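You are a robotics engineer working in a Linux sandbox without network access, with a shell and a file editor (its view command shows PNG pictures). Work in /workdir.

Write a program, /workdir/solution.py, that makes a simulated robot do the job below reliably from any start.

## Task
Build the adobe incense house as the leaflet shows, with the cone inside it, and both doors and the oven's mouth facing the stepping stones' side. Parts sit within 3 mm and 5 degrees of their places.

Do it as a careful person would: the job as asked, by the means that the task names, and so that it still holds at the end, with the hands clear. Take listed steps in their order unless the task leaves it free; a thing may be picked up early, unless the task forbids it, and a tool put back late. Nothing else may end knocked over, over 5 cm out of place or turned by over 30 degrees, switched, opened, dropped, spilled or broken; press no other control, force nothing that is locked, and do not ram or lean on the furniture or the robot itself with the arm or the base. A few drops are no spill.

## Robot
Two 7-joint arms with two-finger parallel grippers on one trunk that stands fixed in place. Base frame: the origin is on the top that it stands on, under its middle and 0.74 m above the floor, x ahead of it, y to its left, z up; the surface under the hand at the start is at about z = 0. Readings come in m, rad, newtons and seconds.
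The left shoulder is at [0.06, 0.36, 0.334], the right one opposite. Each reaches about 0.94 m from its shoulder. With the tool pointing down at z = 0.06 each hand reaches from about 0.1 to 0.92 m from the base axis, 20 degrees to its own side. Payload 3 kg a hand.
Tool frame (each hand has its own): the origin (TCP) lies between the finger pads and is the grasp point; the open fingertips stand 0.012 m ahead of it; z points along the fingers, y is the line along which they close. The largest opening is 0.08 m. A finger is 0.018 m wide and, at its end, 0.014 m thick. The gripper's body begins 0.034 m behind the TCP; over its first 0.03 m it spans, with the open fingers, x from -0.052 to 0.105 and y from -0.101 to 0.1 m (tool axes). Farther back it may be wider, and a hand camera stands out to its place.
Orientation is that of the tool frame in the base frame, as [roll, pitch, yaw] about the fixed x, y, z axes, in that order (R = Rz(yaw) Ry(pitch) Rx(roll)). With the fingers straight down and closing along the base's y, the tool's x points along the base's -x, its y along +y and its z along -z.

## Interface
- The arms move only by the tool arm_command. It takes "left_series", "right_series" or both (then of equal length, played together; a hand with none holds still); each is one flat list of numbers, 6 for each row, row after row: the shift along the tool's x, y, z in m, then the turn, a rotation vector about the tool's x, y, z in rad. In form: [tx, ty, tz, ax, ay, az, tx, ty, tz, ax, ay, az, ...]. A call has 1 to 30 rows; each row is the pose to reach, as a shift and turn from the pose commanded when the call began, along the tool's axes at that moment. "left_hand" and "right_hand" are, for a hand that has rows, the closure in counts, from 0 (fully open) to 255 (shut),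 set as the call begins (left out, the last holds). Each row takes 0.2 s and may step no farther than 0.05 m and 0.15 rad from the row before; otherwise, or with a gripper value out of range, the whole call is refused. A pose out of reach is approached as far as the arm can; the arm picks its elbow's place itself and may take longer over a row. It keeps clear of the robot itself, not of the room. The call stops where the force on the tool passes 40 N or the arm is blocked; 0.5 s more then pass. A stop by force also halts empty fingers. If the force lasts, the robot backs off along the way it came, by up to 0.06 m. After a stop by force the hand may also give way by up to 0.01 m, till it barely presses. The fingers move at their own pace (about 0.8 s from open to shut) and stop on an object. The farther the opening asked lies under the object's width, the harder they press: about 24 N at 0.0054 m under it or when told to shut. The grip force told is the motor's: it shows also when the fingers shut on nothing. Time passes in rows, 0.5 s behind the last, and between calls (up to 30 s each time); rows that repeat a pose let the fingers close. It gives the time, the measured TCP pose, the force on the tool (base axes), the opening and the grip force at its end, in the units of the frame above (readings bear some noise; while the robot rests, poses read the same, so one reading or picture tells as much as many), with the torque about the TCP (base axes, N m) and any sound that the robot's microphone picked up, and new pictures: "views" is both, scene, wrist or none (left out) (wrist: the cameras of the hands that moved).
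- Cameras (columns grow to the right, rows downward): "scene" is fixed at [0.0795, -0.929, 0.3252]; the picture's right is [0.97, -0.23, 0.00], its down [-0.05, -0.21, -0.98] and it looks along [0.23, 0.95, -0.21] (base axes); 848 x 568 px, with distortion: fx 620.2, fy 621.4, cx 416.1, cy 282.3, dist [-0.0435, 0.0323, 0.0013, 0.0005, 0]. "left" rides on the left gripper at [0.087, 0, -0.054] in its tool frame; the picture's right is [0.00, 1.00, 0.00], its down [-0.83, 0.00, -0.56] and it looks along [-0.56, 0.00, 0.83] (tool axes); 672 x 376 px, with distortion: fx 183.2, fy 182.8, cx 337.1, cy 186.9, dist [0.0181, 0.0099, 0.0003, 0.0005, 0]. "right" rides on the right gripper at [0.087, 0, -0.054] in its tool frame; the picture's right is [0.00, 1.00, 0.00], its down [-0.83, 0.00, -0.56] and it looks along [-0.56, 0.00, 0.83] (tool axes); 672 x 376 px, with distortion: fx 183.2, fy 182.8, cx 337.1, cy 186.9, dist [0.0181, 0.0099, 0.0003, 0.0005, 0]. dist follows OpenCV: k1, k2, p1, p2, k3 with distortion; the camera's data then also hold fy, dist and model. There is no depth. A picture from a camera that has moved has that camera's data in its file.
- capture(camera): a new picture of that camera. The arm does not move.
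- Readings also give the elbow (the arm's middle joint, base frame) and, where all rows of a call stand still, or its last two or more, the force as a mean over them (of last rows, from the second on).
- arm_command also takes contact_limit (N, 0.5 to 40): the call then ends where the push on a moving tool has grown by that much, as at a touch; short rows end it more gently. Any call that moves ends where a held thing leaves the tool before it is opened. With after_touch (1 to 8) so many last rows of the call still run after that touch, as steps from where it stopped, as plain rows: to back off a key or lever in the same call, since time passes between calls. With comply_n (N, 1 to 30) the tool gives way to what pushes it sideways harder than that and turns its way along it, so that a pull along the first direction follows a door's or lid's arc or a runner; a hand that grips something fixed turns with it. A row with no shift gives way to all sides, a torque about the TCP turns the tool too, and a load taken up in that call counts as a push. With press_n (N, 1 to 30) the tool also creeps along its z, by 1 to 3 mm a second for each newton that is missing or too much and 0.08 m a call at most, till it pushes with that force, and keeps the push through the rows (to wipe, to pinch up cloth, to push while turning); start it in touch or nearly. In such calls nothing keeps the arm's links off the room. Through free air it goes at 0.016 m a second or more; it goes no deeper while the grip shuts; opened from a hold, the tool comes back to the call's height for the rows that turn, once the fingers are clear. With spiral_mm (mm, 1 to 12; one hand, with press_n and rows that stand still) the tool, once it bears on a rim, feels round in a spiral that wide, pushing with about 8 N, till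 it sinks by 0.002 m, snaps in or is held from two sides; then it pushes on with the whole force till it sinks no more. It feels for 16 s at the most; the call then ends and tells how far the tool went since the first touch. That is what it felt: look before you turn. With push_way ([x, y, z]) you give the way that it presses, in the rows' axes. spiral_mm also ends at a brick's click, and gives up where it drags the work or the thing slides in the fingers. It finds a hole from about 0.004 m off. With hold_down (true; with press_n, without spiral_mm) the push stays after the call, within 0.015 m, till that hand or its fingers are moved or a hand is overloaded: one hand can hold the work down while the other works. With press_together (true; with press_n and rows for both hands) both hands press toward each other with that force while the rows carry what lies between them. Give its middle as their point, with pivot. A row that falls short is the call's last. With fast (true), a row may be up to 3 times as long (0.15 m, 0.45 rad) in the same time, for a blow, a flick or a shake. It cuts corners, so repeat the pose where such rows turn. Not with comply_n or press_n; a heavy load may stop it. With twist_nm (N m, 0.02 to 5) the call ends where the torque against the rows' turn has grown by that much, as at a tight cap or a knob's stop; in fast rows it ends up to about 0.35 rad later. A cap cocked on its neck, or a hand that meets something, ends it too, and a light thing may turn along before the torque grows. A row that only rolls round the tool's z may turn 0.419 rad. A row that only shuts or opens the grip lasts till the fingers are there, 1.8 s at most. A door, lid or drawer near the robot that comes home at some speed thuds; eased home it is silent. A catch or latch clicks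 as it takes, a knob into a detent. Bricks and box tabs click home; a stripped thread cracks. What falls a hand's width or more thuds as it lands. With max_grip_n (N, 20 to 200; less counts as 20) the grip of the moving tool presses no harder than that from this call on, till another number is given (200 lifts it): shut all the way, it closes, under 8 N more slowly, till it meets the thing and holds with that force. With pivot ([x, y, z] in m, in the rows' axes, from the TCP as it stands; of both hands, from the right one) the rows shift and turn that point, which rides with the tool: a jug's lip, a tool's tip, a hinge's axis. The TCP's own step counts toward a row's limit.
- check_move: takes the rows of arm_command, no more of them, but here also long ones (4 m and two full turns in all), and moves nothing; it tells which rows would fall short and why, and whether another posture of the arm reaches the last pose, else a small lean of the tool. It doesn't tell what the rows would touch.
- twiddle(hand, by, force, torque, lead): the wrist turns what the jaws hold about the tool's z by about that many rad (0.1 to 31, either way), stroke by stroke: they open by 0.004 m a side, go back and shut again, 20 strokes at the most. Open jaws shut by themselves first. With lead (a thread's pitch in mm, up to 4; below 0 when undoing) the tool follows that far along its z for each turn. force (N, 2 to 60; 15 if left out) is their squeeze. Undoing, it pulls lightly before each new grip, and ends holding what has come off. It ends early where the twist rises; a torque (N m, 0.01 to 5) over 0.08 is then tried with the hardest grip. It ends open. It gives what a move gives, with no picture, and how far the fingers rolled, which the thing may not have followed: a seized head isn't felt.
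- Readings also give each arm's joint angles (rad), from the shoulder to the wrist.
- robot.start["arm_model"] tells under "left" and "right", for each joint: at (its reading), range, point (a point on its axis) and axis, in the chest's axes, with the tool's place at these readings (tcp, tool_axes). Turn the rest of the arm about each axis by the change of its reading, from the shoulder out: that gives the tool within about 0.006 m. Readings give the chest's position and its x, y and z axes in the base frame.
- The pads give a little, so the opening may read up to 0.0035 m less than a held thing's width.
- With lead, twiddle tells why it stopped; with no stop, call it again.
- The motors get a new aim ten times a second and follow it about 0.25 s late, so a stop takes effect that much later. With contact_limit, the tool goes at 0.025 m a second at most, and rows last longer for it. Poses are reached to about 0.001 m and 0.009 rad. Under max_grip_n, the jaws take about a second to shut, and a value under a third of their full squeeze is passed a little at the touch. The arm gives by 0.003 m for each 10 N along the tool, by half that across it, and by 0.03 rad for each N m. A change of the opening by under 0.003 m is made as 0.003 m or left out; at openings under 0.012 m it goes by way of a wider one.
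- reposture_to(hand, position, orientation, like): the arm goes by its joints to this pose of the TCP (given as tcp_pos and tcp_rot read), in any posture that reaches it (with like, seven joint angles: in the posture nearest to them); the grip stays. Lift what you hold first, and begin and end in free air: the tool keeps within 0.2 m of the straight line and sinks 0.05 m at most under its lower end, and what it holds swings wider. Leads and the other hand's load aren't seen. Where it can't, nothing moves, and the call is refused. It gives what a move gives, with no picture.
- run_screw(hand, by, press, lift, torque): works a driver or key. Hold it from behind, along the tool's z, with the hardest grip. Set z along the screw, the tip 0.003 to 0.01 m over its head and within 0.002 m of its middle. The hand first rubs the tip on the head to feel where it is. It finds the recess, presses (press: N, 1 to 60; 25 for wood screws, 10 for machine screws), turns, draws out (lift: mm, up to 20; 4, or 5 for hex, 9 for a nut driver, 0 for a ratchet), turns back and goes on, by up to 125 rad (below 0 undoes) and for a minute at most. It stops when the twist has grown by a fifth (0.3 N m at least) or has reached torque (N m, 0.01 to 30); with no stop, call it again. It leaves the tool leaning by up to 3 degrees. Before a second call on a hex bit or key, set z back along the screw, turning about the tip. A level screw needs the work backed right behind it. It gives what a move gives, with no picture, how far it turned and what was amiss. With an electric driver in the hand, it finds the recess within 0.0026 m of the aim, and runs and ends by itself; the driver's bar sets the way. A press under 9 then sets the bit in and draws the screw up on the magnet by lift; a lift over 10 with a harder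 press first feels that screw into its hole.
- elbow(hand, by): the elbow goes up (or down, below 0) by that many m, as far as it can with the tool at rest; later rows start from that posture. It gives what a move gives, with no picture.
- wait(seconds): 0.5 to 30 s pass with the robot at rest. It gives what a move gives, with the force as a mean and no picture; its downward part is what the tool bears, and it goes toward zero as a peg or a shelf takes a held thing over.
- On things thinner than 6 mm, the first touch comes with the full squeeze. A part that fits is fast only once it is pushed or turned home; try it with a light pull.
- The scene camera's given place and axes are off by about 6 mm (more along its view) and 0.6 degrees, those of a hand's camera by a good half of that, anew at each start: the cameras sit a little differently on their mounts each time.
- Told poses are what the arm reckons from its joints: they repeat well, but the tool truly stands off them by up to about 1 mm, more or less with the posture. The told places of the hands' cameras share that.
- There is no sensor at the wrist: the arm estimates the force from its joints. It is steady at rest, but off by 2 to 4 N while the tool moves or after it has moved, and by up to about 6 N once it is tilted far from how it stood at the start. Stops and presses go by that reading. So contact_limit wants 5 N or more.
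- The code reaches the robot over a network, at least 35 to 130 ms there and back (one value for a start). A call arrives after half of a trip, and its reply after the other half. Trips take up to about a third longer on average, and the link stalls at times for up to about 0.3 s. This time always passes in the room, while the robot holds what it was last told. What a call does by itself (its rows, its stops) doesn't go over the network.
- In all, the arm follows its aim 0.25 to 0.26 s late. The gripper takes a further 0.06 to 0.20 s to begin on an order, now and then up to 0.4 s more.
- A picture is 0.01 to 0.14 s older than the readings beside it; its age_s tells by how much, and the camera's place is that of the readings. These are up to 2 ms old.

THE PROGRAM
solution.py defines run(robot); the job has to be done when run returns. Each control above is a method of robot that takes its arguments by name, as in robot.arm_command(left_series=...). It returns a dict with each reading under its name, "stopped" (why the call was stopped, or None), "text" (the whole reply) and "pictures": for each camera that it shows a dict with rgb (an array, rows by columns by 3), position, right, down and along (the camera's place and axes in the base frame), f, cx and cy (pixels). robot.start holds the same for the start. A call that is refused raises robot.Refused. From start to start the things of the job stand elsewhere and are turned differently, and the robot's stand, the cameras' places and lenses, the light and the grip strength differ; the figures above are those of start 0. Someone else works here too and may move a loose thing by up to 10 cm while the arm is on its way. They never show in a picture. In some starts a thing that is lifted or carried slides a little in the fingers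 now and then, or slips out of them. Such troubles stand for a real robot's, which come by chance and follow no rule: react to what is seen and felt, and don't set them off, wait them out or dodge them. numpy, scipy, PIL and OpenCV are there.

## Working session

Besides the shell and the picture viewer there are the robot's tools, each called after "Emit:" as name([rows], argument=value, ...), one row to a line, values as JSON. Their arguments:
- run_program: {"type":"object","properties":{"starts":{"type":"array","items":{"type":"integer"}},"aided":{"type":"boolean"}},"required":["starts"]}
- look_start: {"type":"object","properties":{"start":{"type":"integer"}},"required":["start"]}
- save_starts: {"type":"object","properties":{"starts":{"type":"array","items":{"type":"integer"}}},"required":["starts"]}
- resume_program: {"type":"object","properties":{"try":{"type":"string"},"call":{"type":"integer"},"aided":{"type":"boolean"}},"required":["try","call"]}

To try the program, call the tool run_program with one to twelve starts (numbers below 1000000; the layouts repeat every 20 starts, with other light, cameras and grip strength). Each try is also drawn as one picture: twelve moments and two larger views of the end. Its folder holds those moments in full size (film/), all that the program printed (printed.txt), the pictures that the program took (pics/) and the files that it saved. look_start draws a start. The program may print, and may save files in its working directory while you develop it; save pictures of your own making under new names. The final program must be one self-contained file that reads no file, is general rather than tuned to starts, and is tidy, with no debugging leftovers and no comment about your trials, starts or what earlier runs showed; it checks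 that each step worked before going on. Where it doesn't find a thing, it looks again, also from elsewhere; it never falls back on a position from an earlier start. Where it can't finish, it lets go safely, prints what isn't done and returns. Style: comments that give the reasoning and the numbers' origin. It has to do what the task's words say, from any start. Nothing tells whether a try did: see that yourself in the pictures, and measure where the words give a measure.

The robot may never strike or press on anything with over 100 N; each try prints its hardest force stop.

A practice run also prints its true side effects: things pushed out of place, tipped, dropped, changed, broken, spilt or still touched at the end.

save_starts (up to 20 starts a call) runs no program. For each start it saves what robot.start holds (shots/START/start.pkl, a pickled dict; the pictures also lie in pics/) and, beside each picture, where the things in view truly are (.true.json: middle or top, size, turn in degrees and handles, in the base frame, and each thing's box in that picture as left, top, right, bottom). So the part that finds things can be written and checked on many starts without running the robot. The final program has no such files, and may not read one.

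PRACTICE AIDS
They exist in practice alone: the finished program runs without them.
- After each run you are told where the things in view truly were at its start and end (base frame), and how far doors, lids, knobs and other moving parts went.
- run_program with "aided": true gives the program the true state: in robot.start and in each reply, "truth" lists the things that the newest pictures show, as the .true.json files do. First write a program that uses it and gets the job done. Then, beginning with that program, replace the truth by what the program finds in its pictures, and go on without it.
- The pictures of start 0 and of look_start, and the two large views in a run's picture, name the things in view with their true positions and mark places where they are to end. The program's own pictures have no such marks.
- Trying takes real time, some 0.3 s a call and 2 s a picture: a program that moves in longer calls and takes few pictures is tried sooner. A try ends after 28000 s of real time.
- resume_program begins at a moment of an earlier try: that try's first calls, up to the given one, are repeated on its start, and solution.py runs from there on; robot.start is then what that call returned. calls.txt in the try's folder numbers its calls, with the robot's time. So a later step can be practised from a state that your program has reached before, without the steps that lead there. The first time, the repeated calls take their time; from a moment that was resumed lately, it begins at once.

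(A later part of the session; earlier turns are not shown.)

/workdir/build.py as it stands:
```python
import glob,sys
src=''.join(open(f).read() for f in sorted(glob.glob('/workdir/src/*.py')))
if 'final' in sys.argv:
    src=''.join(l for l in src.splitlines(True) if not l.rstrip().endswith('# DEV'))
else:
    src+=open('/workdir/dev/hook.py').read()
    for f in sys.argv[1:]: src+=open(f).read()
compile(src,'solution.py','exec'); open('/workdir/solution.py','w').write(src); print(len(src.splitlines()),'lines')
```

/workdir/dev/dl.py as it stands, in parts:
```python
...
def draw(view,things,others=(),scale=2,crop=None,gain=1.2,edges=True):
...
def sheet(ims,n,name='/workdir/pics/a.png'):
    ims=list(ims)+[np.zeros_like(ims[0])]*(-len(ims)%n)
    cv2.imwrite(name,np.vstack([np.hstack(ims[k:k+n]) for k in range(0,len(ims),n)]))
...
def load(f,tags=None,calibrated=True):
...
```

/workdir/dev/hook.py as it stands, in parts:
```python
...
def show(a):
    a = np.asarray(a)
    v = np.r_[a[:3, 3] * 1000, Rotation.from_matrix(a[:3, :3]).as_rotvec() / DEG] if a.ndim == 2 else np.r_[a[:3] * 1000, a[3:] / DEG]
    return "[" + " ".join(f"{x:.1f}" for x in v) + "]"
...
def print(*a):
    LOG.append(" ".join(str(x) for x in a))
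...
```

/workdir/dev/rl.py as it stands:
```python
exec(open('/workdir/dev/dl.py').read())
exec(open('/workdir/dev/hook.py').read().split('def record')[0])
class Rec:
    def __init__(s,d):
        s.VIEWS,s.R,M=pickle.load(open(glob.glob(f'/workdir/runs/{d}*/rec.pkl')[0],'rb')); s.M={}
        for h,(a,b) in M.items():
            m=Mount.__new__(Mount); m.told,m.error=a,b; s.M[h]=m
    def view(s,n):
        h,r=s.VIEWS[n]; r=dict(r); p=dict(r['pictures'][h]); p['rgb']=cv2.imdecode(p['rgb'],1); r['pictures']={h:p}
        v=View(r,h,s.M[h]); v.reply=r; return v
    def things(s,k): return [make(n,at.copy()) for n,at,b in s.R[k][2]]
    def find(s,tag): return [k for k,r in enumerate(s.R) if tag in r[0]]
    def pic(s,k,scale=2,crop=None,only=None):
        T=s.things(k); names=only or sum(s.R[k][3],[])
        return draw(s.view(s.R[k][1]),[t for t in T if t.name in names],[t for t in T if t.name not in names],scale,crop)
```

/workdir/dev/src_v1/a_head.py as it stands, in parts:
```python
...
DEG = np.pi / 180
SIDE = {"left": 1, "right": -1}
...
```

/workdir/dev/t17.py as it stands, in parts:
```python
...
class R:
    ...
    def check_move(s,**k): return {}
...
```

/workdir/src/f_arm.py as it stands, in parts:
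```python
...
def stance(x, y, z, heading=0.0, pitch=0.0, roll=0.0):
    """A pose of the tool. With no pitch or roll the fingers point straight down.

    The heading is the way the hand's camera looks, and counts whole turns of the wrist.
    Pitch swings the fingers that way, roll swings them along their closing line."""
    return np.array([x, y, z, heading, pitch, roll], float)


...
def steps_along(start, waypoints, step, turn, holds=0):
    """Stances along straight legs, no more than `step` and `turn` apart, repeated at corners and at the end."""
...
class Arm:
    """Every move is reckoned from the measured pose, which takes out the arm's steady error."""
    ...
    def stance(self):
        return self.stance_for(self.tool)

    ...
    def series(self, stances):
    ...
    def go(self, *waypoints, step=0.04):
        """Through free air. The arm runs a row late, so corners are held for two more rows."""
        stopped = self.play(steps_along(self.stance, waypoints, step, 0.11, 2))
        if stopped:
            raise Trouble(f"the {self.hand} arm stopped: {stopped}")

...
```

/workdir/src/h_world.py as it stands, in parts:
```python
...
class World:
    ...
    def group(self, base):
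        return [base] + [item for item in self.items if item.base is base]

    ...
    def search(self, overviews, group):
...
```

View /workdir/runs/015_start5/film.png

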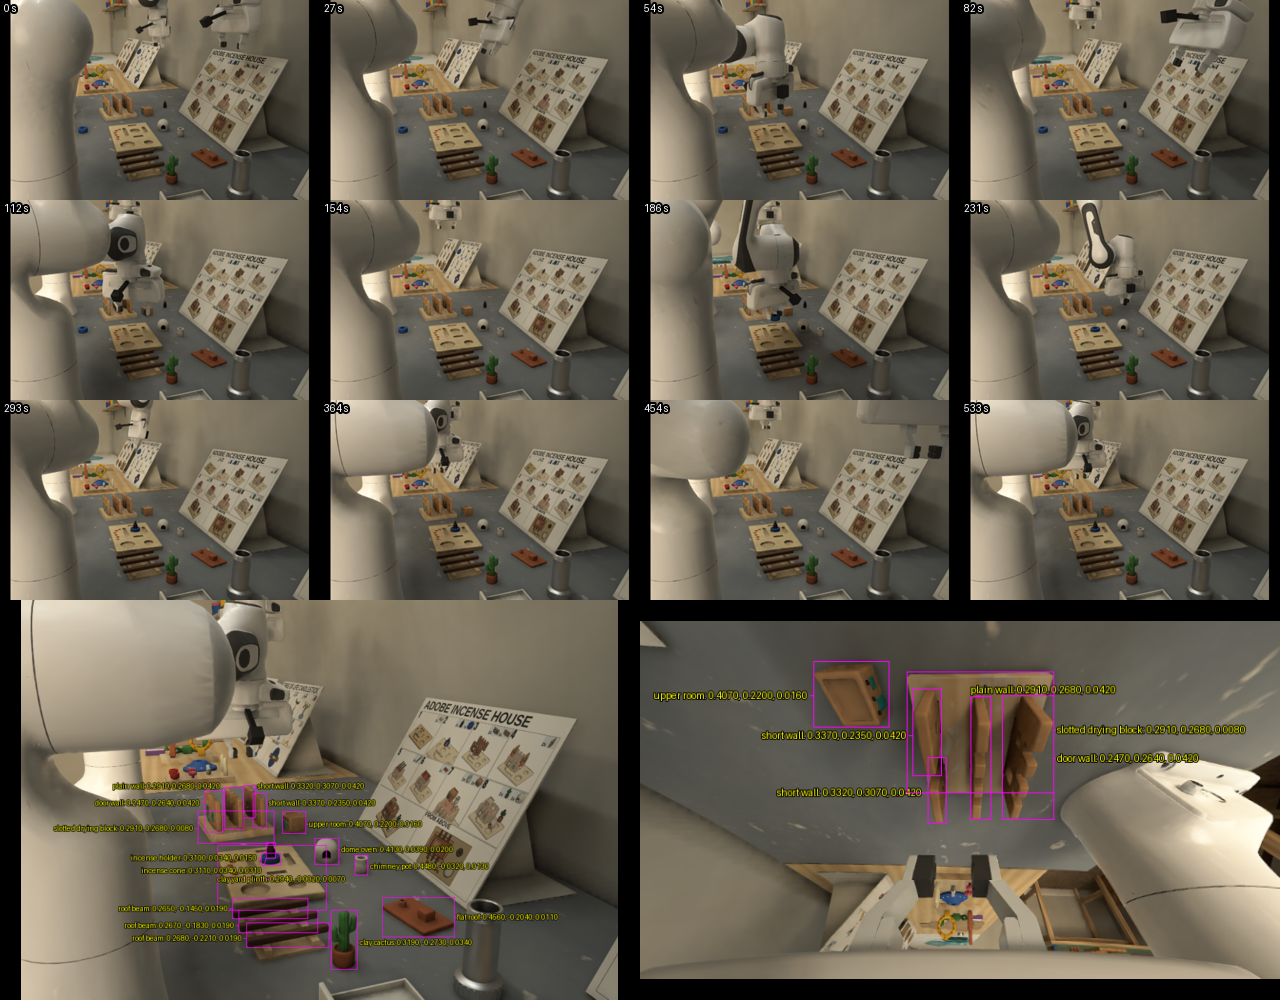

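```bash
cd /workdir && cat > dev/t24.py <<'E'
exec(open('/workdir/dev/dl.py').read())
exec(open('/workdir/dev/hook.py').read().split('def record')[0])
import re
for f in sorted(glob.glob('runs/01[12]*/checks.pkl')):
    out=pickle.load(open(f,'rb')); n=0
    for o in out:
        t=[x for x in o if isinstance(x,str) and 'other arm' in x]
        if t:
            m=re.search(r"\(row (\d+): ([^;]*); ([^;)]*)", t[0]); n+=1
            if n%4==1 and n<30: print(f[5:15],o[0],show(o[2][int(m.group(1))-1]),m.group(2),m.group(3))
    print(f,len(out),n)
C=pickle.load(open('runs/015_start5/calls.pkl','rb'))
for i,c in enumerate(C):
    if 'other arm' in c[3]['text']:
        for d in C[i-4:i+1]:
            print(d[0],len(list(d[2].values())[0])//6 if d[0]!='capture' else '', d[3]['text'][:400] if d[0]=='check_move' else d[3]['right_tcp_pos'])
        break
E
python3 dev/t24.py; python3 -c "
import pickle,pprint
d=pickle.load(open('/workdir/shots/5/start.pkl','rb')); pprint.pprint(d['arm_model']['right'],width=200,compact=True)"
```

```text
runs/011_start0/checks.pkl 264 0
{'at': [0.4208, 0.21729, 0.08011, 1.87413, -0.02286, 1.04894, 0.50667],
 'axis': [[0.0, 0.0, 1.0], [-0.4085, 0.9128, 0.0], [0.1968, 0.0881, 0.9765], [-0.4784, 0.878, 0.0172], [0.7579, 0.4228, -0.4968], [-0.4884, 0.8726, -0.0025], [0.0029, -0.0013, -1.0]],
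 'point': [[0.06, -0.36, 0.0], [0.06, -0.36, 0.0], [0.1222, -0.3322, 0.3086], [0.1928, -0.2933, 0.2909], [0.5204, -0.1125, 0.1717], [0.5204, -0.1125, 0.1717], [0.5975, -0.0696, 0.0649]],
 'range': [[-2.86234, 2.86234], [-1.72788, 1.72788], [-2.86234, 2.86234], [0.10472, 3.03687], [-2.86234, 2.86234], [-0.57596, 3.12414], [-3.64774, 2.07694]],
 'slides': [False, False, False, False, False, False, False],
 'tcp': [0.5978, -0.0698, -0.0351],
 'tool_axes': [[-1.0, -0.0036, -0.0029], [-0.0036, 1.0, -0.0013], [0.0029, -0.0013, -1.0]]}Traceback (most recent call last):
  File "/workdir/dev/t24.py", line 10, in <module>
    if n%4==1 and n<30: print(f[5:15],o[0],show(o[2][int(m.group(1))-1]),m.group(2),m.group(3))
                                           ~~~~^^^^^^^^^^^^^^^^^^^^^^^^^
  File "<string>", line 9, in show
IndexError: too many indices for array: array is 0-dimensional, but 1 were indexed
```

```bash
cd /workdir && sed -i 's/o\[2\]\[int/[x for x in o if isinstance(x,list)][0][int/' dev/t24.py && python3 dev/t24.py
```

```text
runs/011_start0/checks.pkl 264 0
011_start1 ('other', -15, 0.1, -150, 0) [272.5 303.1 100.0 -32.8 0.0 0.0] the arm would meet the other arm short by 0.013 m and 0.0 rad
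011_start1 ('other', -15, 0.1, -30, 0) [262.8 305.6 100.0 87.2 0.0 0.0] the arm would meet the other arm short by 0.006 m and 0.0 rad
011_start1 ('other', -15, 0.18, -120, 0) [262.8 305.6 180.0 -2.8 0.0 0.0] the arm would meet the other arm short by 0.009 m and 0.0 rad
011_start1 ('other', -15, 0.18, 0, 0) [253.2 308.2 180.0 117.2 0.0 0.0] the arm would meet the other arm short by 0.01 m and 0.0 rad
011_start1 ('other', -45, 0.02, 30, 0) [173.1 246.9 20.0 149.6 0.0 0.0] the arm would meet the other arm short by 0.004 m and 0.0 rad
011_start1 ('other', -45, 0.1, 0, 0) [194.4 225.6 100.0 119.6 0.0 0.0] the arm would meet the other arm short by 0.004 m and 0.0 rad
011_start1 ('other', -45, 0.18, -90, 0) [208.5 211.5 180.0 29.6 0.0 0.0] the arm would meet the other arm short by 0.01 m and 0.0 rad
011_start1 ('other', -45, 0.18, 30, 0) [194.4 225.6 180.0 149.6 0.0 0.0] the arm would meet the other arm short by 0.007 m and 0.0 rad
runs/011_start1/checks.pkl 219 39
012_start0 right [283.0 304.8 23.0 -59.5 0.0 0.0] the arm would meet the other arm short by 0.019 m and 0.0 rad
012_start0 right [351.0 287.9 180.0 120.5 -45.0 0.0] the arm would meet the other arm short by 0.098 m and 0.262 rad
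runs/012_start0/checks.pkl 88 8
012_start1 left [220.2 -157.0 180.0 -189.4 -45.0 0.0] the arm would meet the other arm short by 0.027 m and 0.436 rad
012_start1 left [220.2 -157.0 180.0 -99.4 -30.0 0.0] the arm would meet the other arm short by 0.022 m and 0.052 rad
012_start1 left [220.2 -157.0 25.0 20.6 22.0 0.0] the arm would meet the other arm short by 0.106 m and 0.0 rad
runs/012_start1/checks.pkl 88 9
012_start2 right [218.2 134.0 23.0 -50.6 22.0 0.0] the arm would meet the other arm short by 0.145 m and 0.0 rad
012_start2 right [218.2 134.0 180.0 129.4 -30.0 0.0] the arm would meet the other arm short by 0.027 m and 0.087 rad
runs/012_start2/checks.pkl 88 5
012_start4 left [227.0 -130.0 180.0 -129.5 -45.0 0.0] the arm would meet the other arm short by 0.077 m and 0.244 rad
012_start4 left [127.0 -130.0 55.0 -69.5 -30.0 0.0] the arm would meet the other arm short by 0.005 m and 0.0 rad
runs/012_start4/checks.pkl 88 5
runs/012_start5/checks.pkl 104 0
012_start6 left [297.2 -164.0 180.0 -182.1 -45.0 0.0] the arm would meet the other arm short by 0.026 m and 0.436 rad
012_start6 left [297.2 -164.0 180.0 -92.1 -45.0 0.0] the arm would meet the other arm short by 0.014 m and 0.035 rad
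runs/012_start6/checks.pkl 88 8
check_move 19 every row is in reach
check_move 25 every row is in reach
arm_command 1 [0.4399, -0.72, 0.3597]
arm_command 24 [0.2697, 0.1234, 0.2067]
arm_command 11 [0.313, 0.2643, 0.1642]
```

```bash
cd /workdir && python3 - <<'E'
import pickle,numpy as np
np.set_printoptions(precision=3,suppress=True,linewidth=200)
C=pickle.load(open('runs/015_start5/calls.pkl','rb'))
i=[i for i,c in enumerate(C) if 'other arm' in c[3]['text']][0]; print(i)
print(np.array(C[i-4][2]['right_series']).reshape(-1,6)[8:]); print(np.array(C[i][2]['right_series']).reshape(-1,6))
print(C[i-1][3]['right_joint angles'])
E
grep -n "" runs/015_start5/calls.txt | sed -n '150,175p' | cut -c1-120; wc -l runs/015_start5/calls.txt
```

```text
143
[[-0.554  0.33   0.111 -0.021 -0.138 -0.269]
 [-0.616  0.367  0.124 -0.025 -0.153 -0.299]
 [-0.678  0.404  0.136 -0.03  -0.168 -0.328]
 [-0.739  0.441  0.148 -0.036 -0.183 -0.358]
 [-0.815  0.437  0.161 -0.042 -0.198 -0.388]
 [-0.891  0.434  0.173 -0.048 -0.212 -0.417]
 [-0.877  0.474  0.208 -0.048 -0.212 -0.417]
 [-0.863  0.514  0.243 -0.048 -0.212 -0.417]
 [-0.863  0.515  0.293 -0.048 -0.212 -0.417]
 [-0.863  0.515  0.281 -0.048 -0.212 -0.417]
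 [-0.863  0.514  0.243 -0.048 -0.212 -0.417]]
[[-0.033 -0.019  0.013 -0.001 -0.009 -0.013]
 [-0.066 -0.034  0.026 -0.004 -0.017 -0.028]
 [-0.099 -0.049  0.038 -0.008 -0.025 -0.043]
 [-0.133 -0.064  0.051 -0.011 -0.032 -0.057]
 [-0.133 -0.064  0.051 -0.011 -0.032 -0.057]
 [-0.133 -0.064  0.051 -0.011 -0.032 -0.057]
 [-0.129 -0.036  0.074 -0.011 -0.032 -0.057]
 [-0.125 -0.008  0.097 -0.011 -0.032 -0.057]
 [-0.122  0.021  0.12  -0.011 -0.032 -0.057]
 [-0.122  0.021  0.12  -0.011 -0.032 -0.057]
 [-0.122  0.021  0.12  -0.011 -0.032 -0.057]]
[-0.689, -0.248, 1.854, 2.374, 0.559, 0.602, -0.845]
150:150 293.4 s arm_command
151:151 294.6 s wait
152:152 294.7 s capture
153:153 296.8 s arm_command
154:154 298.0 s wait
155:155 298.1 s capture
156:156 300.2 s arm_command
157:157 301.3 s wait
158:158 301.5 s capture
159:159 303.6 s arm_command
160:160 304.7 s wait
161:161 304.8 s capture
162:162 306.7 s arm_command
163:163 307.9 s wait
164:164 308.0 s capture
165:165 311.4 s arm_command
166:166 312.5 s wait
167:167 312.6 s capture
168:168 312.8 s check_move
169:169 316.3 s arm_command
170:170 317.4 s reposture_to
171:171 321.7 s arm_command
172:172 322.8 s wait
173:173 323.0 s capture
174:174 325.0 s arm_command
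175:175 326.2 s wait
300 runs/015_start5/calls.txt
```

```bash
cd /workdir && cat > dev/x5.py <<'E'

def run(robot):
    def mk(hand):
        a = Arm.__new__(Arm); a.robot, a.hand, a.side, a.reply = robot, hand, SIDE[hand], robot.start; return a
    a = mk("right"); H, P = 94.4 * DEG, 12 * DEG
    def chk(tag, way, step):
        rows = steps_along(a.stance, way, step, 4 * step)[:30]
        r = robot.check_move(**a.series(rows)); t = r.get("right hand would fall short")
        if t:
            m = re.search(r"\(row (\d+)", t); t = show(rows[int(m.group(1)) - 1]) + t[:330]
        builtins.print(tag, step, len(rows), t)
    c, h = stance(0.335, 0.264, 0.18, H, P), stance(0.246, 0.264, 0.11, H, P)
    for step in (0.1, 0.04, 0.015):
        chk("slant", [c, h], step)
    chk("level .18", [c, stance(0.2, 0.264, 0.18, H, P)], 0.015)
    chk("level .14", [stance(0.36, 0.264, 0.14, H, P), stance(0.2, 0.264, 0.14, H, P)], 0.015)
    chk("level .11", [stance(0.36, 0.264, 0.11, H, P), stance(0.2, 0.264, 0.11, H, P)], 0.015)
    chk("level .25", [stance(0.36, 0.264, 0.25, H, P), stance(0.2, 0.264, 0.25, H, P)], 0.02)
    chk("from y .11", [stance(0.246, 0.1, 0.11, H, P), stance(0.246, 0.35, 0.11, H, P)], 0.015)
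    chk("from y .18", [stance(0.246, 0.1, 0.18, H, P), stance(0.246, 0.35, 0.18, H, P)], 0.015)
    a.go(c)
    for k in range(1, 12):
        at = c + (h - c) * k / 10
        a.reply = r = robot.arm_command(**a.series([at] * 2))
        builtins.print(show(a.stance), r["right_joint angles"], r["right_elbow"], [v for kk, v in r.items() if "reach" in kk])
        if np.linalg.norm(a.stance - at) > 0.015: break
E
python3 build.py dev/x5.py
```

```text
1867 lines
```

Emit:
resume_program(try="015_start5", call=143, aided=true)

```text
start 5: the program ran to its end; ended at 282 s after 15 calls; force stops 0; side effects: none; picture: runs/016_start5/film.png
truly, at the start (base frame, m): clay yard plinth middle [0.294, -0.002, 0.007], turned -92.0 degrees; door wall middle [0.247, 0.264, 0.042], turned -86.0 degrees; plain wall middle [0.291, 0.268, 0.042], turned -86.0 degrees; short wall middle [0.332, 0.307, 0.042], turned -86.0 degrees; short wall middle [0.337, 0.235, 0.042], turned -86.0 degrees; roof beam middle [0.265, -0.145, 0.019], turned 2.0 degrees; roof beam middle [0.267, -0.183, 0.019], turned 2.0 degrees; roof beam middle [0.268, -0.221, 0.019], turned 2.0 degrees; flat roof middle [0.456, -0.204, 0.011], turned 101.0 degrees; upper room middle [0.407, 0.22, 0.016], turned -83.0 degrees; chimney pot middle [0.448, -0.032, 0.013], turned -1.0 degrees; incense holder middle [0.142, 0.111, 0.008], turned -7.0 degrees; incense cone middle [0.514, 0.291, 0.016], turned -75.0 degrees; dome oven middle [0.413, 0.039, 0.02], turned -19.0 degrees; clay cactus middle [0.319, -0.273, 0.034], turned 10.0 degrees; adobe house leaflet middle [0.632, -0.008, 0.133], turned -92.0 degrees
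truly, at the end (base frame, m): clay yard plinth middle [0.294, -0.002, 0.007], turned -92.0 degrees; door wall middle [0.247, 0.264, 0.042], turned -86.0 degrees; plain wall middle [0.291, 0.268, 0.042], turned -86.0 degrees; short wall middle [0.332, 0.307, 0.042], turned -86.0 degrees; short wall middle [0.337, 0.235, 0.042], turned -86.0 degrees; roof beam middle [0.265, -0.145, 0.019], turned 2.0 degrees; roof beam middle [0.267, -0.183, 0.019], turned 2.0 degrees; roof beam middle [0.268, -0.221, 0.019], turned 2.0 degrees; flat roof middle [0.456, -0.204, 0.011], turned 101.0 degrees; upper room middle [0.407, 0.22, 0.016], turned -83.0 degrees; chimney pot middle [0.448, -0.032, 0.013], turned -1.0 degrees; incense holder middle [0.31, 0.034, 0.015], turned -12.0 degrees; incense cone middle [0.311, 0.034, 0.031], turned -78.0 degrees; dome oven middle [0.413, 0.039, 0.02], turned -19.0 degrees; clay cactus middle [0.319, -0.273, 0.034], turned 10.0 degrees; slotted drying block middle [0.291, 0.268, 0.008], turned -86.0 degrees
arm reaches the last pose)
slant 0.015 19 [301.6 264.0 153.8 94.4 12.0 0.0]row 14, 15, 16, 17, 18, 19 (row 14: the arm would meet the other arm; short by 0.013 m and 0.0 rad; another posture of the arm reaches the last pose)
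level .18 0.015 21 [308.0 264.0 180.0 94.4 12.0 0.0]row 13, 15, 16, 17, 18, 19, 20, 21 (row 13: the arm would meet the other arm; short by 0.007 m and 0.0 rad; no clear posture reaches the last pose from here; it does with the tool turned by [-0.017, 0.262, 0.052] rad about the base axes)
level .14 0.015 23 [301.8 264.0 140.0 94.4 12.0 0.0]row 16, 17, 18, 19, 20, 21, 22, 23 (row 16: the arm would meet the other arm; short by 0.014 m and 0.0 rad; another posture of the arm reaches the last pose)
level .11 0.015 24 [301.8 264.0 110.0 94.4 12.0 0.0]row 17, 18, 19, 20, 21, 22, 23, 24 (row 17: the arm would meet the other arm; short by 0.005 m and 0.0 rad; another posture of the arm reaches the last pose)
level .25 0.02 17 [240.0 264.0 250.0 94.4 12.0 0.0]row 15, 16, 17 (row 15: the arm would meet the other arm; short by 0.023 m and 0.0 rad; no clear posture reaches the last pose from here; it does with the tool turned by [0.524, 0.035, 0.0] rad about the base axes)
from y .11 0.015 24 [246.0 247.1 110.0 94.4 12.0 0.0]row 17, 18, 19, 20, 21, 22, 23, 24 (row 17: the arm would meet the other arm; short by 0.014 m and 0.0 rad; no clear posture reaches the last pose from here; it does with the tool turned by [0.175, 0.192, 0.035] rad about the base axes)
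from y .18 0.015 20 [246.0 247.1 180.0 94.4 12.0 0.0]row 13, 14, 15, 16, 17, 18, 19, 20 (row 13: the arm would meet the other arm; short by 0.006 m and 0.0 rad; no clear posture reaches the last pose from here; it does with the tool turned by [0.262, 0.017, 0.0] rad about the base axes)
[325.6 264.0 173.9 94.5 12.2 -0.2] [-1.396, -0.611, 2.485, 1.82, 0.695, 0.731, -0.939] [0.069, -0.12, 0.555] []
[317.5 263.9 165.7 94.5 12.2 -0.2] [-1.494, -0.572, 2.62, 1.847, 0.599, 0.67, -0.878] [0.0829, -0.126, 0.561] []
[308.5 264.4 159.2 94.5 11.8 0.0] [-1.649, -0.534, 2.81, 1.868, 0.443, 0.62, -0.775] [0.1049, -0.135, 0.566] []
[306.4 263.8 157.9 94.5 11.8 0.0] [-1.646, -0.534, 2.81, 1.873, 0.445, 0.614, -0.773] [0.104, -0.1349, 0.5658] ['row 1 (row 1: the arm would meet the other arm; short by 0.01 m and 0.0 rad)']
[306.5 263.9 158.1 94.5 11.8 0.0] [-1.646, -0.534, 2.81, 1.873, 0.445, 0.616, -0.773] [0.104, -0.1349, 0.5658] ['row 1 (row 1: the arm would meet the other arm; short by 0.02 m and 0.0 rad)']
```

```bash
cd /workdir && sed -n '64,85p;107,180p' runs/015_start3/log.txt | sed 's/stopped in row \([0-9]*\).*got/STOP \1/' | grep -v "call \|posture" | cut -c1-190; cat > dev/tl.py <<'E'
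import pickle,sys,glob,numpy as np
C=pickle.load(open(glob.glob(f'/workdir/runs/{sys.argv[1]}/calls.pkl')[0],'rb')); last={}
for i,c in enumerate(C):
    for t in c[3].get('truth',[]) if isinstance(c[3].get('truth'),list) else c[3].get('truth',{}).get('things',[]):
        if any(n in t['name'] for n in sys.argv[2:]):
            k=(t['name'],tuple(t['centre']),t['yaw'],t.get('tilt'))
            if k not in last: last[k]=1; print(i+1,'line',c[1],c[0],*k)
E
python3 dev/tl.py 015_start3 "door wall" plinth
```

```text
== door wall 73.0 255.9
  heading door wall 785 [382.4 112.6 9.9 -0.0 0.0 -118.0]
  plan door wall left cost 2.9 [382.4 112.6 58.9 62.0 -0.0 0.0] [230.1 -60.1 56.9 -93.9 -0.0 0.0] 6 5 0.18
     measure door wall #28 | door wall 175 0.97 [-1.0 0.1 -0.2 -0.0 -0.0 0.1]
     feel [0.5 -0.0 -0.2 -0.1 0.0 0.0] None [0.4, -0.5, -2.1] 0.0221
     measure door wall #29 | door wall 306 0.98 [0.2 0.0 0.1 -0.0 -0.0 -0.1]
     trim [0.5 0.2 -0.5 0.0 0.0 0.0]
     trim [0.5 0.2 -0.5 0.0 0.0 0.0]
     trim [-0.5 0.2 0.8 0.0 0.0 0.0]
   grip door wall 0.0098 34.9 [0.2, -0.2, -1.1]
     house door wall #30 | plinth 330 0.99 [0.2 0.2 0.1 0.1 -0.2 -0.3] | door wall 127 0.97 [-0.3 -0.0 0.6 0.2 0.1 -0.2]
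     in hand [0.5 -0.0 -1.2 -0.2 0.1 0.2]
     feel [-0.1 -0.2 -0.0 0.1 -0.3 0.0] None [-0.1, -0.2, -0.4] 0.0098
     house door wall #31 | plinth 373 0.97 [-0.1 -0.1 0.2 -0.0 0.1 0.1] | door wall 125 0.98 [-0.2 -0.0 0.2 0.0 -0.1 -0.0]
     in hand [0.7 -0.0 -1.4 -0.2 -0.0 0.2]
     trim [-0.2 -0.0 0.1 -0.0 -0.3 0.0]
     feel [-0.3 0.2 1.5 -0.0 0.2 0.0] STOP 9 [0.1, -0.2, 0.2] 0.0098
   lowered door wall: 0.5 mm left
     house door wall #32 | plinth 359 0.99 [0.1 -0.1 -0.1 0.1 -0.1 -0.0] | door wall 180 0.95 [0.2 -0.2 0.7 -0.2 0.3 0.2]
   seated door wall: 1.4 mm 0.7 deg [-0.1 0.1 1.4 -0.3 0.5 0.2]
== left wall 361.8 255.9
  plan short wall left cost 0.9 [443.0 39.5 58.8 -118.0 0.0 -0.0] [193.2 -108.7 56.4 -184.2 -0.4 -0.1] 6 4 0.18
     measure short wall #38 | short wall 58 0.97 [-0.6 0.4 -0.0 -0.0 -0.0 -0.0]
     neighbour room 511 0.52
     feel [-0.1 -0.1 0.0 -0.1 -0.0 -0.1] None [0.2, 0.0, -1.0] 0.0218
     measure short wall #39 | short wall 97 0.98 [-0.1 -0.1 0.1 -0.0 -0.0 0.0]
     trim [0.1 -0.1 0.0 -0.1 -0.0 -0.1]
   grip short wall 0.0098 34.7 [0.4, -0.2, -0.9]
     house left wall #40 | plinth 491 0.93 [0.1 -0.4 0.1 0.3 -0.3 -0.1] | short wall 87 1.00 [0.9 0.0 -0.1 -0.1 -0.9 -0.0]
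     guides left wall  | door wall 174 0.86 [-0.2 -0.1 -0.0 0.0 -0.0 -0.0] | plain wall 94 0.98 [-0.2 -0.0 -0.0 0.0 -0.0 -0.1]
     in hand [-0.8 0.0 0.1 0.1 -0.9 0.0]
     feel [-0.1 0.6 0.2 0.3 0.0 0.3] None [0.7, -0.8, -0.4] 0.0098
     house left wall #41 | plinth 488 0.97 [0.0 0.1 -0.2 0.1 0.1 0.1] | short wall 87 1.00 [-0.2 0.0 -0.3 0.0 -0.0 0.0]
     guides left wall  | door wall 171 0.92 [-0.1 -0.0 -0.0 0.0 0.0 -0.1] | plain wall 93 0.96 [-0.2 -0.2 0.0 0.0 -0.0 0.1]
     in hand [-0.6 0.1 0.4 0.0 -0.9 -0.0]
     trim [0.2 0.5 0.1 0.2 -0.1 0.3]
     trim [0.1 -0.7 -0.2 -0.3 -0.1 -0.4]
     trim [0.1 0.5 0.8 0.2 -0.1 0.2]
     feel [-0.4 -0.9 1.3 0.2 0.2 -0.4] STOP 24 [0.9, -1.8, 0.6] 0.0098
   lowered left wall: 0.3 mm left
     house left wall #42 | plinth 505 0.93 [0.1 -0.1 0.2 -0.0 -0.1 0.2] | short wall 40 1.00 [-0.2 -0.7 -0.2 0.3 0.1 -0.2]
     guides left wall  | door wall 200 0.89 [0.0 -0.2 -0.0 0.0 0.0 0.3] | plain wall 90 0.98 [0.0 -0.1 -0.0 0.0 -0.0 0.1]
   seated left wall: 0.3 mm 0.2 deg [0.4 0.1 -0.0 0.0 -0.2 -0.2]
== right wall 418.6 255.9
  plan short wall left cost 3.0 [476.8 103.1 58.8 -118.0 0.0 -0.0] [201.3 -7.2 56.7 -184.0 -0.0 -0.3] 6 4 0.18
     measure short wall #43 | short wall 72 0.97 [-0.4 0.3 -0.2 -0.0 -0.0 0.0]
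     neighbour room 703 0.56
     feel [0.6 -0.2 -0.8 0.4 0.3 0.2] None [-1.1, -0.3, 1.0] 0.0218
     measure short wall #44 | short wall 157 0.97 [0.1 -0.1 -0.2 -0.0 -0.0 0.2]
     trim [0.7 -0.1 -0.7 0.1 0.3 0.2]
     trim [0.0 -0.2 0.3 -0.3 -0.1 0.0]
   grip short wall 0.0098 35.1 [1.2, -0.5, -0.3]
     house right wall #45 | plinth 511 0.94 [0.1 0.1 0.2 0.1 0.3 -0.1] | short wall 87 1.00 [0.6 -0.0 0.1 -0.1 -0.6 0.0]
     guides right wall  | door wall 174 0.91 [0.1 -0.3 -0.0 -0.0 -0.0 0.2] | plain wall 82 0.89 [-0.1 -0.0 -0.0 -0.0 -0.0 -0.3]
     in hand [-0.4 -0.0 0.3 0.1 -0.6 -0.0]
     feel [0.1 0.0 0.3 -0.2 -0.0 0.2] None [-0.3, -0.9, -0.1] 0.0098
     house right wall #46 | plinth 525 0.92 [0.1 0.3 -0.1 0.1 -0.1 0.1] | short wall 87 1.00 [0.3 -0.0 -0.2 0.0 -0.4 -0.0]
     guides right wall  | door wall 185 0.88 [0.1 -0.1 -0.0 0.0 -0.0 0.1] | plain wall 78 0.81 [-0.0 0.1 -0.0 -0.0 -0.0 -0.1]
     in hand [-0.7 -0.0 0.5 0.1 -1.0 -0.0]
     trim [-0.1 0.1 0.2 -0.3 0.3 0.1]
     feel [1.1 -0.0 60.1 -0.3 0.3 0.1] STOP 10 [0.3, 0.0, 0.8] 0.0098
   lowered right wall: 59.1 mm left
     house right wall #47 | plinth 524 0.95 [-0.2 -0.0 -0.0 -0.1 0.0 -0.1] | short wall 87 0.99 [0.0 0.0 -0.1 -0.0 0.1 0.0]
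     guides right wall  | door wall 180 0.94 [0.0 -0.1 -0.0 0.0 -0.0 0.0] | plain wall 78 0.86 [-0.1 0.1 -0.0 -0.0 -0.0 -0.1]
     in hand [-0.7 -0.0 0.6 0.1 -0.9 -0.0]
     trim [-0.9 0.6 -0.1 -0.1 -0.2 0.2]
     trim [0.1 -0.2 -0.3 -0.1 -0.2 -0.3]
     trim [0.3 0.0 0.0 0.3 0.2 -0.0]
     feel [0.7 -0.5 60.2 0.4 0.2 -0.0] STOP 4 [-1.6, 0.5, 2.7] 0.0098
   lowered right wall: 59.2 mm left
     house right wall #48 | plinth 522 0.95 [0.2 -0.3 -0.0 -0.1 -0.1 0.0] | short wall 86 0.99 [0.1 0.0 -0.1 0.0 -0.0 0.0]
     guides right wall  | door wall 175 0.91 [0.1 -0.0 -0.0 0.0 -0.0 0.1] | plain wall 78 0.88 [-0.0 0.1 -0.0 -0.0 0.0 -0.0]
     in hand [-0.8 0.0 0.7 0.1 -0.9 -0.0]
     trim [-0.0 0.5 -0.3 -0.2 0.3 0.1]
     feel [-0.3 -0.0 6.0 -0.1 0.0 0.1] STOP 16 [-0.5, -1.1, 1.2] 0.0098
   lowered right wall: 5.0 mm left
     house right wall #49 | plinth 635 0.69 [-0.1 0.4 0.2 0.0 0.1 0.0] | short wall 31 1.00 [-0.1 0.0 -0.1 -0.0 0.0 0.0]
     guides right wall  | door wall 258 0.37 [0.2 -0.2 -0.0 0.0 0.0 -0.3] | plain wall 47 0.98 [-0.1 0.2 -0.0 -0.0 0.0 0.0]
     in hand [-0.7 0.0 0.8 0.1 -0.9 -0.0]
     trim [-0.7 0.1 0.0 -0.2 -0.1 -0.1]
     trim [-0.7 0.1 -0.2 0.3 -0.1 -0.0]
     trim [0.3 -0.1 -0.4 -0.2 0.4 -0.1]
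     feel [0.5 -0.2 6.2 0.4 -0.1 -0.1] STOP 5 [-0.4, 1.2, 0.6] 0.0098
   lowered right wall: 5.2 mm left
     house right wall #50 | plinth 627 0.58 [-0.2 -0.2 -0.1 0.0 0.1 0.2] | short wall 33 1.00 [-0.1 -0.0 -0.1 0.0 -0.1 -0.0]
TROUBLE right wall: the plinth is not where it was seen; looking again
1 line 0 arm_command clay yard plinth (0.214, -0.023, 0.007) 86.0 0
1 line 0 arm_command door wall (0.383, 0.113, 0.042) -118.0 0
154 line 73 arm_command door wall (0.383, 0.113, 0.055) -118.0 0
155 line 73 arm_command door wall (0.383, 0.113, 0.099) -118.0 0
157 line 73 arm_command door wall (0.269, -0.015, 0.164) 127.0 0
158 line 73 arm_command door wall (0.231, -0.06, 0.092) 86.0 1
161 line 75 arm_command door wall (0.23, -0.06, 0.091) 86.0 0
162 line 75 arm_command door wall (0.23, -0.06, 0.05) 86.0 0
165 line 79 arm_command door wall (0.23, -0.06, 0.041) 86.0 0
234 line 124 arm_command door wall (0.23, -0.06, 0.041) 86.0 1
235 line 124 arm_command door wall (0.23, -0.06, 0.041) 87.0 0
278 line 164 arm_command door wall (0.231, -0.06, 0.041) 86.0 0
280 line 167 arm_command door wall (0.234, -0.06, 0.041) 86.0 6
284 line 172 arm_command door wall (0.263, -0.062, 0.019) 86.0 90
```

```bash
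cd /workdir && python3 dev/tl.py 015_start3 "short wall" "plain wall" | tail -28; cat dev/dl.py | sed -n '1,200p' | grep -n "def " ; cat > dev/sp.py <<'E'
exec(open('/workdir/dev/rl.py').read())
r=Rec(sys.argv[1]); ims=[]
crop=eval(os.environ.get('CROP','(186,60,486,376)')); sc=float(os.environ.get('SC',2))
for n in sys.argv[2:]:
    raw=n.endswith('r'); n=int(n.rstrip('r')); ks=[k for k,x in enumerate(r.R) if x[1]==n]
    ims.append(r.pic(ks[-1],sc,crop) if ks and not raw else draw(r.view(n),[],[],sc,crop))
sheet(ims,int(os.environ.get('COLS',3)))
E
sed -n '/^def draw/,/^def [a-z]*(/p;/^def sheet/,/^def /p' dev/dl.py; head -5 dev/dl.py
```

```text
286 line 173 arm_command short wall (0.204, -0.007, 0.047) 176.0 1
290 line 178 arm_command short wall (0.204, -0.007, 0.094) 176.0 1
292 line 178 arm_command short wall (0.402, 0.6, 0.313) -89.0 0
293 line 178 arm_command short wall (0.44, 0.721, 0.343) -70.0 0
294 line 178 reposture_to short wall (0.44, 0.72, 0.344) -70.0 0
295 line 179 arm_command short wall (0.44, 0.721, 0.344) -70.0 0
317 line 181 arm_command short wall (0.198, -0.004, 0.162) -4.0 1
318 line 181 arm_command short wall (0.2, -0.008, 0.123) -4.0 1
321 line 184 arm_command short wall (0.2, -0.007, 0.123) -4.0 0
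322 line 184 arm_command short wall (0.199, -0.007, 0.113) -4.0 0
325 line 189 arm_command short wall (0.199, -0.007, 0.112) -4.0 0
326 line 190 arm_command short wall (0.2, -0.007, 0.1) -4.0 0
327 line 193 arm_command short wall (0.2, -0.007, 0.104) -4.0 0
330 line 197 arm_command plain wall (0.164, -0.055, 0.041) -93.0 0
330 line 197 arm_command short wall (0.2, -0.007, 0.068) -4.0 0
331 line 197 arm_command short wall (0.2, -0.007, 0.046) -4.0 0
332 line 200 arm_command plain wall (0.161, -0.055, 0.041) -93.0 6
332 line 200 arm_command short wall (0.198, -0.007, 0.05) -4.0 1
333 line 200 wait plain wall (0.162, -0.055, 0.041) -93.0 6
335 line 204 arm_command short wall (0.199, -0.007, 0.049) -4.0 1
336 line 205 arm_command short wall (0.199, -0.006, 0.05) -4.0 1
337 line 206 arm_command plain wall (0.163, -0.055, 0.041) -93.0 2
338 line 206 arm_command short wall (0.199, -0.006, 0.047) -4.0 1
339 line 209 arm_command short wall (0.199, -0.007, 0.05) -4.0 1
342 line 213 arm_command short wall (0.201, -0.007, 0.05) -4.0 1
343 line 214 arm_command short wall (0.201, -0.007, 0.041) -4.0 1
344 line 216 arm_command short wall (0.201, -0.007, 0.041) -4.0 0
411 line 244 arm_command plain wall (0.164, -0.056, 0.041) -93.0 0
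4:def vec(T): return np.r_[T[:3,3]*1000,Rotation.from_matrix(T[:3,:3]).as_rotvec()/DEG]
5:def draw(view,things,others=(),scale=2,crop=None,gain=1.2,edges=True):
19:def sheet(ims,n,name='/workdir/pics/a.png'):
22:def truth_of(L):
28:def calibrate_log(L,M=None,verbose=False):
38:def ortho(v,T,o,ex,ey,ur,vr,res,grid=5,gain=1.3):
51:def tpose(t,z=0): return flat_pose(*t['centre'][:2],t['yaw']*DEG,z)
53:def load(f,tags=None,calibrated=True):
67:def scene(T):
def draw(view,things,others=(),scale=2,crop=None,gain=1.2,edges=True):
    im=cv2.resize(np.clip(view.rgb[...,::-1]*float(gain),0,255).astype('uint8'),None,fx=scale,fy=scale,interpolation=cv2.INTER_CUBIC)
    allp=[]
    for t in things:
        o=visible_outline(view,t,[u for u in list(things)+list(others) if u is not t])
        if not len(o[0]): continue
        px=view.project(apply(t.at,o[0])); n,tg,w=measure_edges(view,t,o,2); allp.append(px)
        for p,q,ww in zip(px,tg,w):
            ok=ww>0 and np.linalg.norm(p-q)<1.3
            cv2.circle(im,tuple(int(round(v*16)) for v in (p+0.5)*scale-0.5),10 if scale<3 else 16,(0,255,0) if ok else (255,0,255),-1,cv2.LINE_AA,4)
    if crop:
        c=np.vstack(allp) if allp else np.array([[336,188.]]); c=(c.min(0)+c.max(0))/2*scale
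        im=cv2.getRectSubPix(im,crop,tuple(np.round(c)+0.5))
    return im
def sheet(ims,n,name='/workdir/pics/a.png'):
def sheet(ims,n,name='/workdir/pics/a.png'):
    ims=list(ims)+[np.zeros_like(ims[0])]*(-len(ims)%n)
    cv2.imwrite(name,np.vstack([np.hstack(ims[k:k+n]) for k in range(0,len(ims),n)]))
def truth_of(L):
import glob,pickle,sys,json,time
for f in sorted(glob.glob('/workdir/src/*.py')): exec(compile(open(f).read(),f,'exec'))
np.set_printoptions(precision=2,suppress=True,linewidth=200)
def vec(T): return np.r_[T[:3,3]*1000,Rotation.from_matrix(T[:3,:3]).as_rotvec()/DEG]
def draw(view,things,others=(),scale=2,crop=None,gain=1.2,edges=True):
```

```bash
cd /workdir && cat > dev/sp.py <<'E'
exec(open('/workdir/dev/rl.py').read())
r=Rec(sys.argv[1]); ims=[]
crop=eval(os.environ.get('CROP','(520,440)')); sc=float(os.environ.get('SC',2))
for n in sys.argv[2:]:
    raw=n.endswith('r'); n=int(n.rstrip('r')); ks=[k for k,x in enumerate(r.R) if x[1]==n]
    if ks and not raw: ims.append(r.pic(ks[-1],sc,crop))
    else:
        im=draw(r.view(n),[],[],sc); c=eval(os.environ.get('AT','(336,250)'))
        ims.append(cv2.getRectSubPix(im,crop,(c[0]*sc,c[1]*sc)))
sheet(ims,min(len(ims),int(os.environ.get('COLS',3))))
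E
sed -i '1s/^import glob/import os,glob/' dev/dl.py; python3 dev/tl.py 015_start3 "short wall" | sed -n '12,32p';  python3 dev/sp.py 015_start3 46 48 49 46r 48r 49r
```

```text
235 line 124 arm_command short wall (0.194, -0.109, 0.041) 176.0 1
236 line 127 arm_command short wall (0.194, -0.109, 0.041) 176.0 0
258 line 140 arm_command short wall (0.477, 0.103, 0.054) -118.0 0
259 line 140 arm_command short wall (0.477, 0.103, 0.099) -118.0 0
261 line 140 arm_command short wall (0.202, -0.007, 0.123) 176.0 1
264 line 143 arm_command short wall (0.202, -0.007, 0.122) 176.0 0
265 line 143 arm_command short wall (0.203, -0.007, 0.112) 176.0 0
268 line 148 arm_command short wall (0.204, -0.007, 0.101) 176.0 1
269 line 151 arm_command short wall (0.202, -0.007, 0.104) 176.0 1
272 line 155 arm_command short wall (0.203, -0.007, 0.103) 176.0 1
273 line 156 arm_command short wall (0.203, -0.007, 0.104) 176.0 0
274 line 157 arm_command short wall (0.203, -0.008, 0.101) 176.0 1
275 line 160 arm_command short wall (0.202, -0.007, 0.104) 176.0 0
278 line 164 arm_command short wall (0.202, -0.007, 0.068) 176.0 1
279 line 164 arm_command short wall (0.202, -0.007, 0.047) 176.0 1
280 line 167 arm_command short wall (0.203, -0.007, 0.05) 176.0 1
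284 line 172 arm_command short wall (0.204, -0.007, 0.05) 176.0 0
285 line 173 arm_command short wall (0.204, -0.007, 0.051) 176.0 1
286 line 173 arm_command short wall (0.204, -0.007, 0.047) 176.0 1
290 line 178 arm_command short wall (0.204, -0.007, 0.094) 176.0 1
292 line 178 arm_command short wall (0.402, 0.6, 0.313) -89.0 0
```

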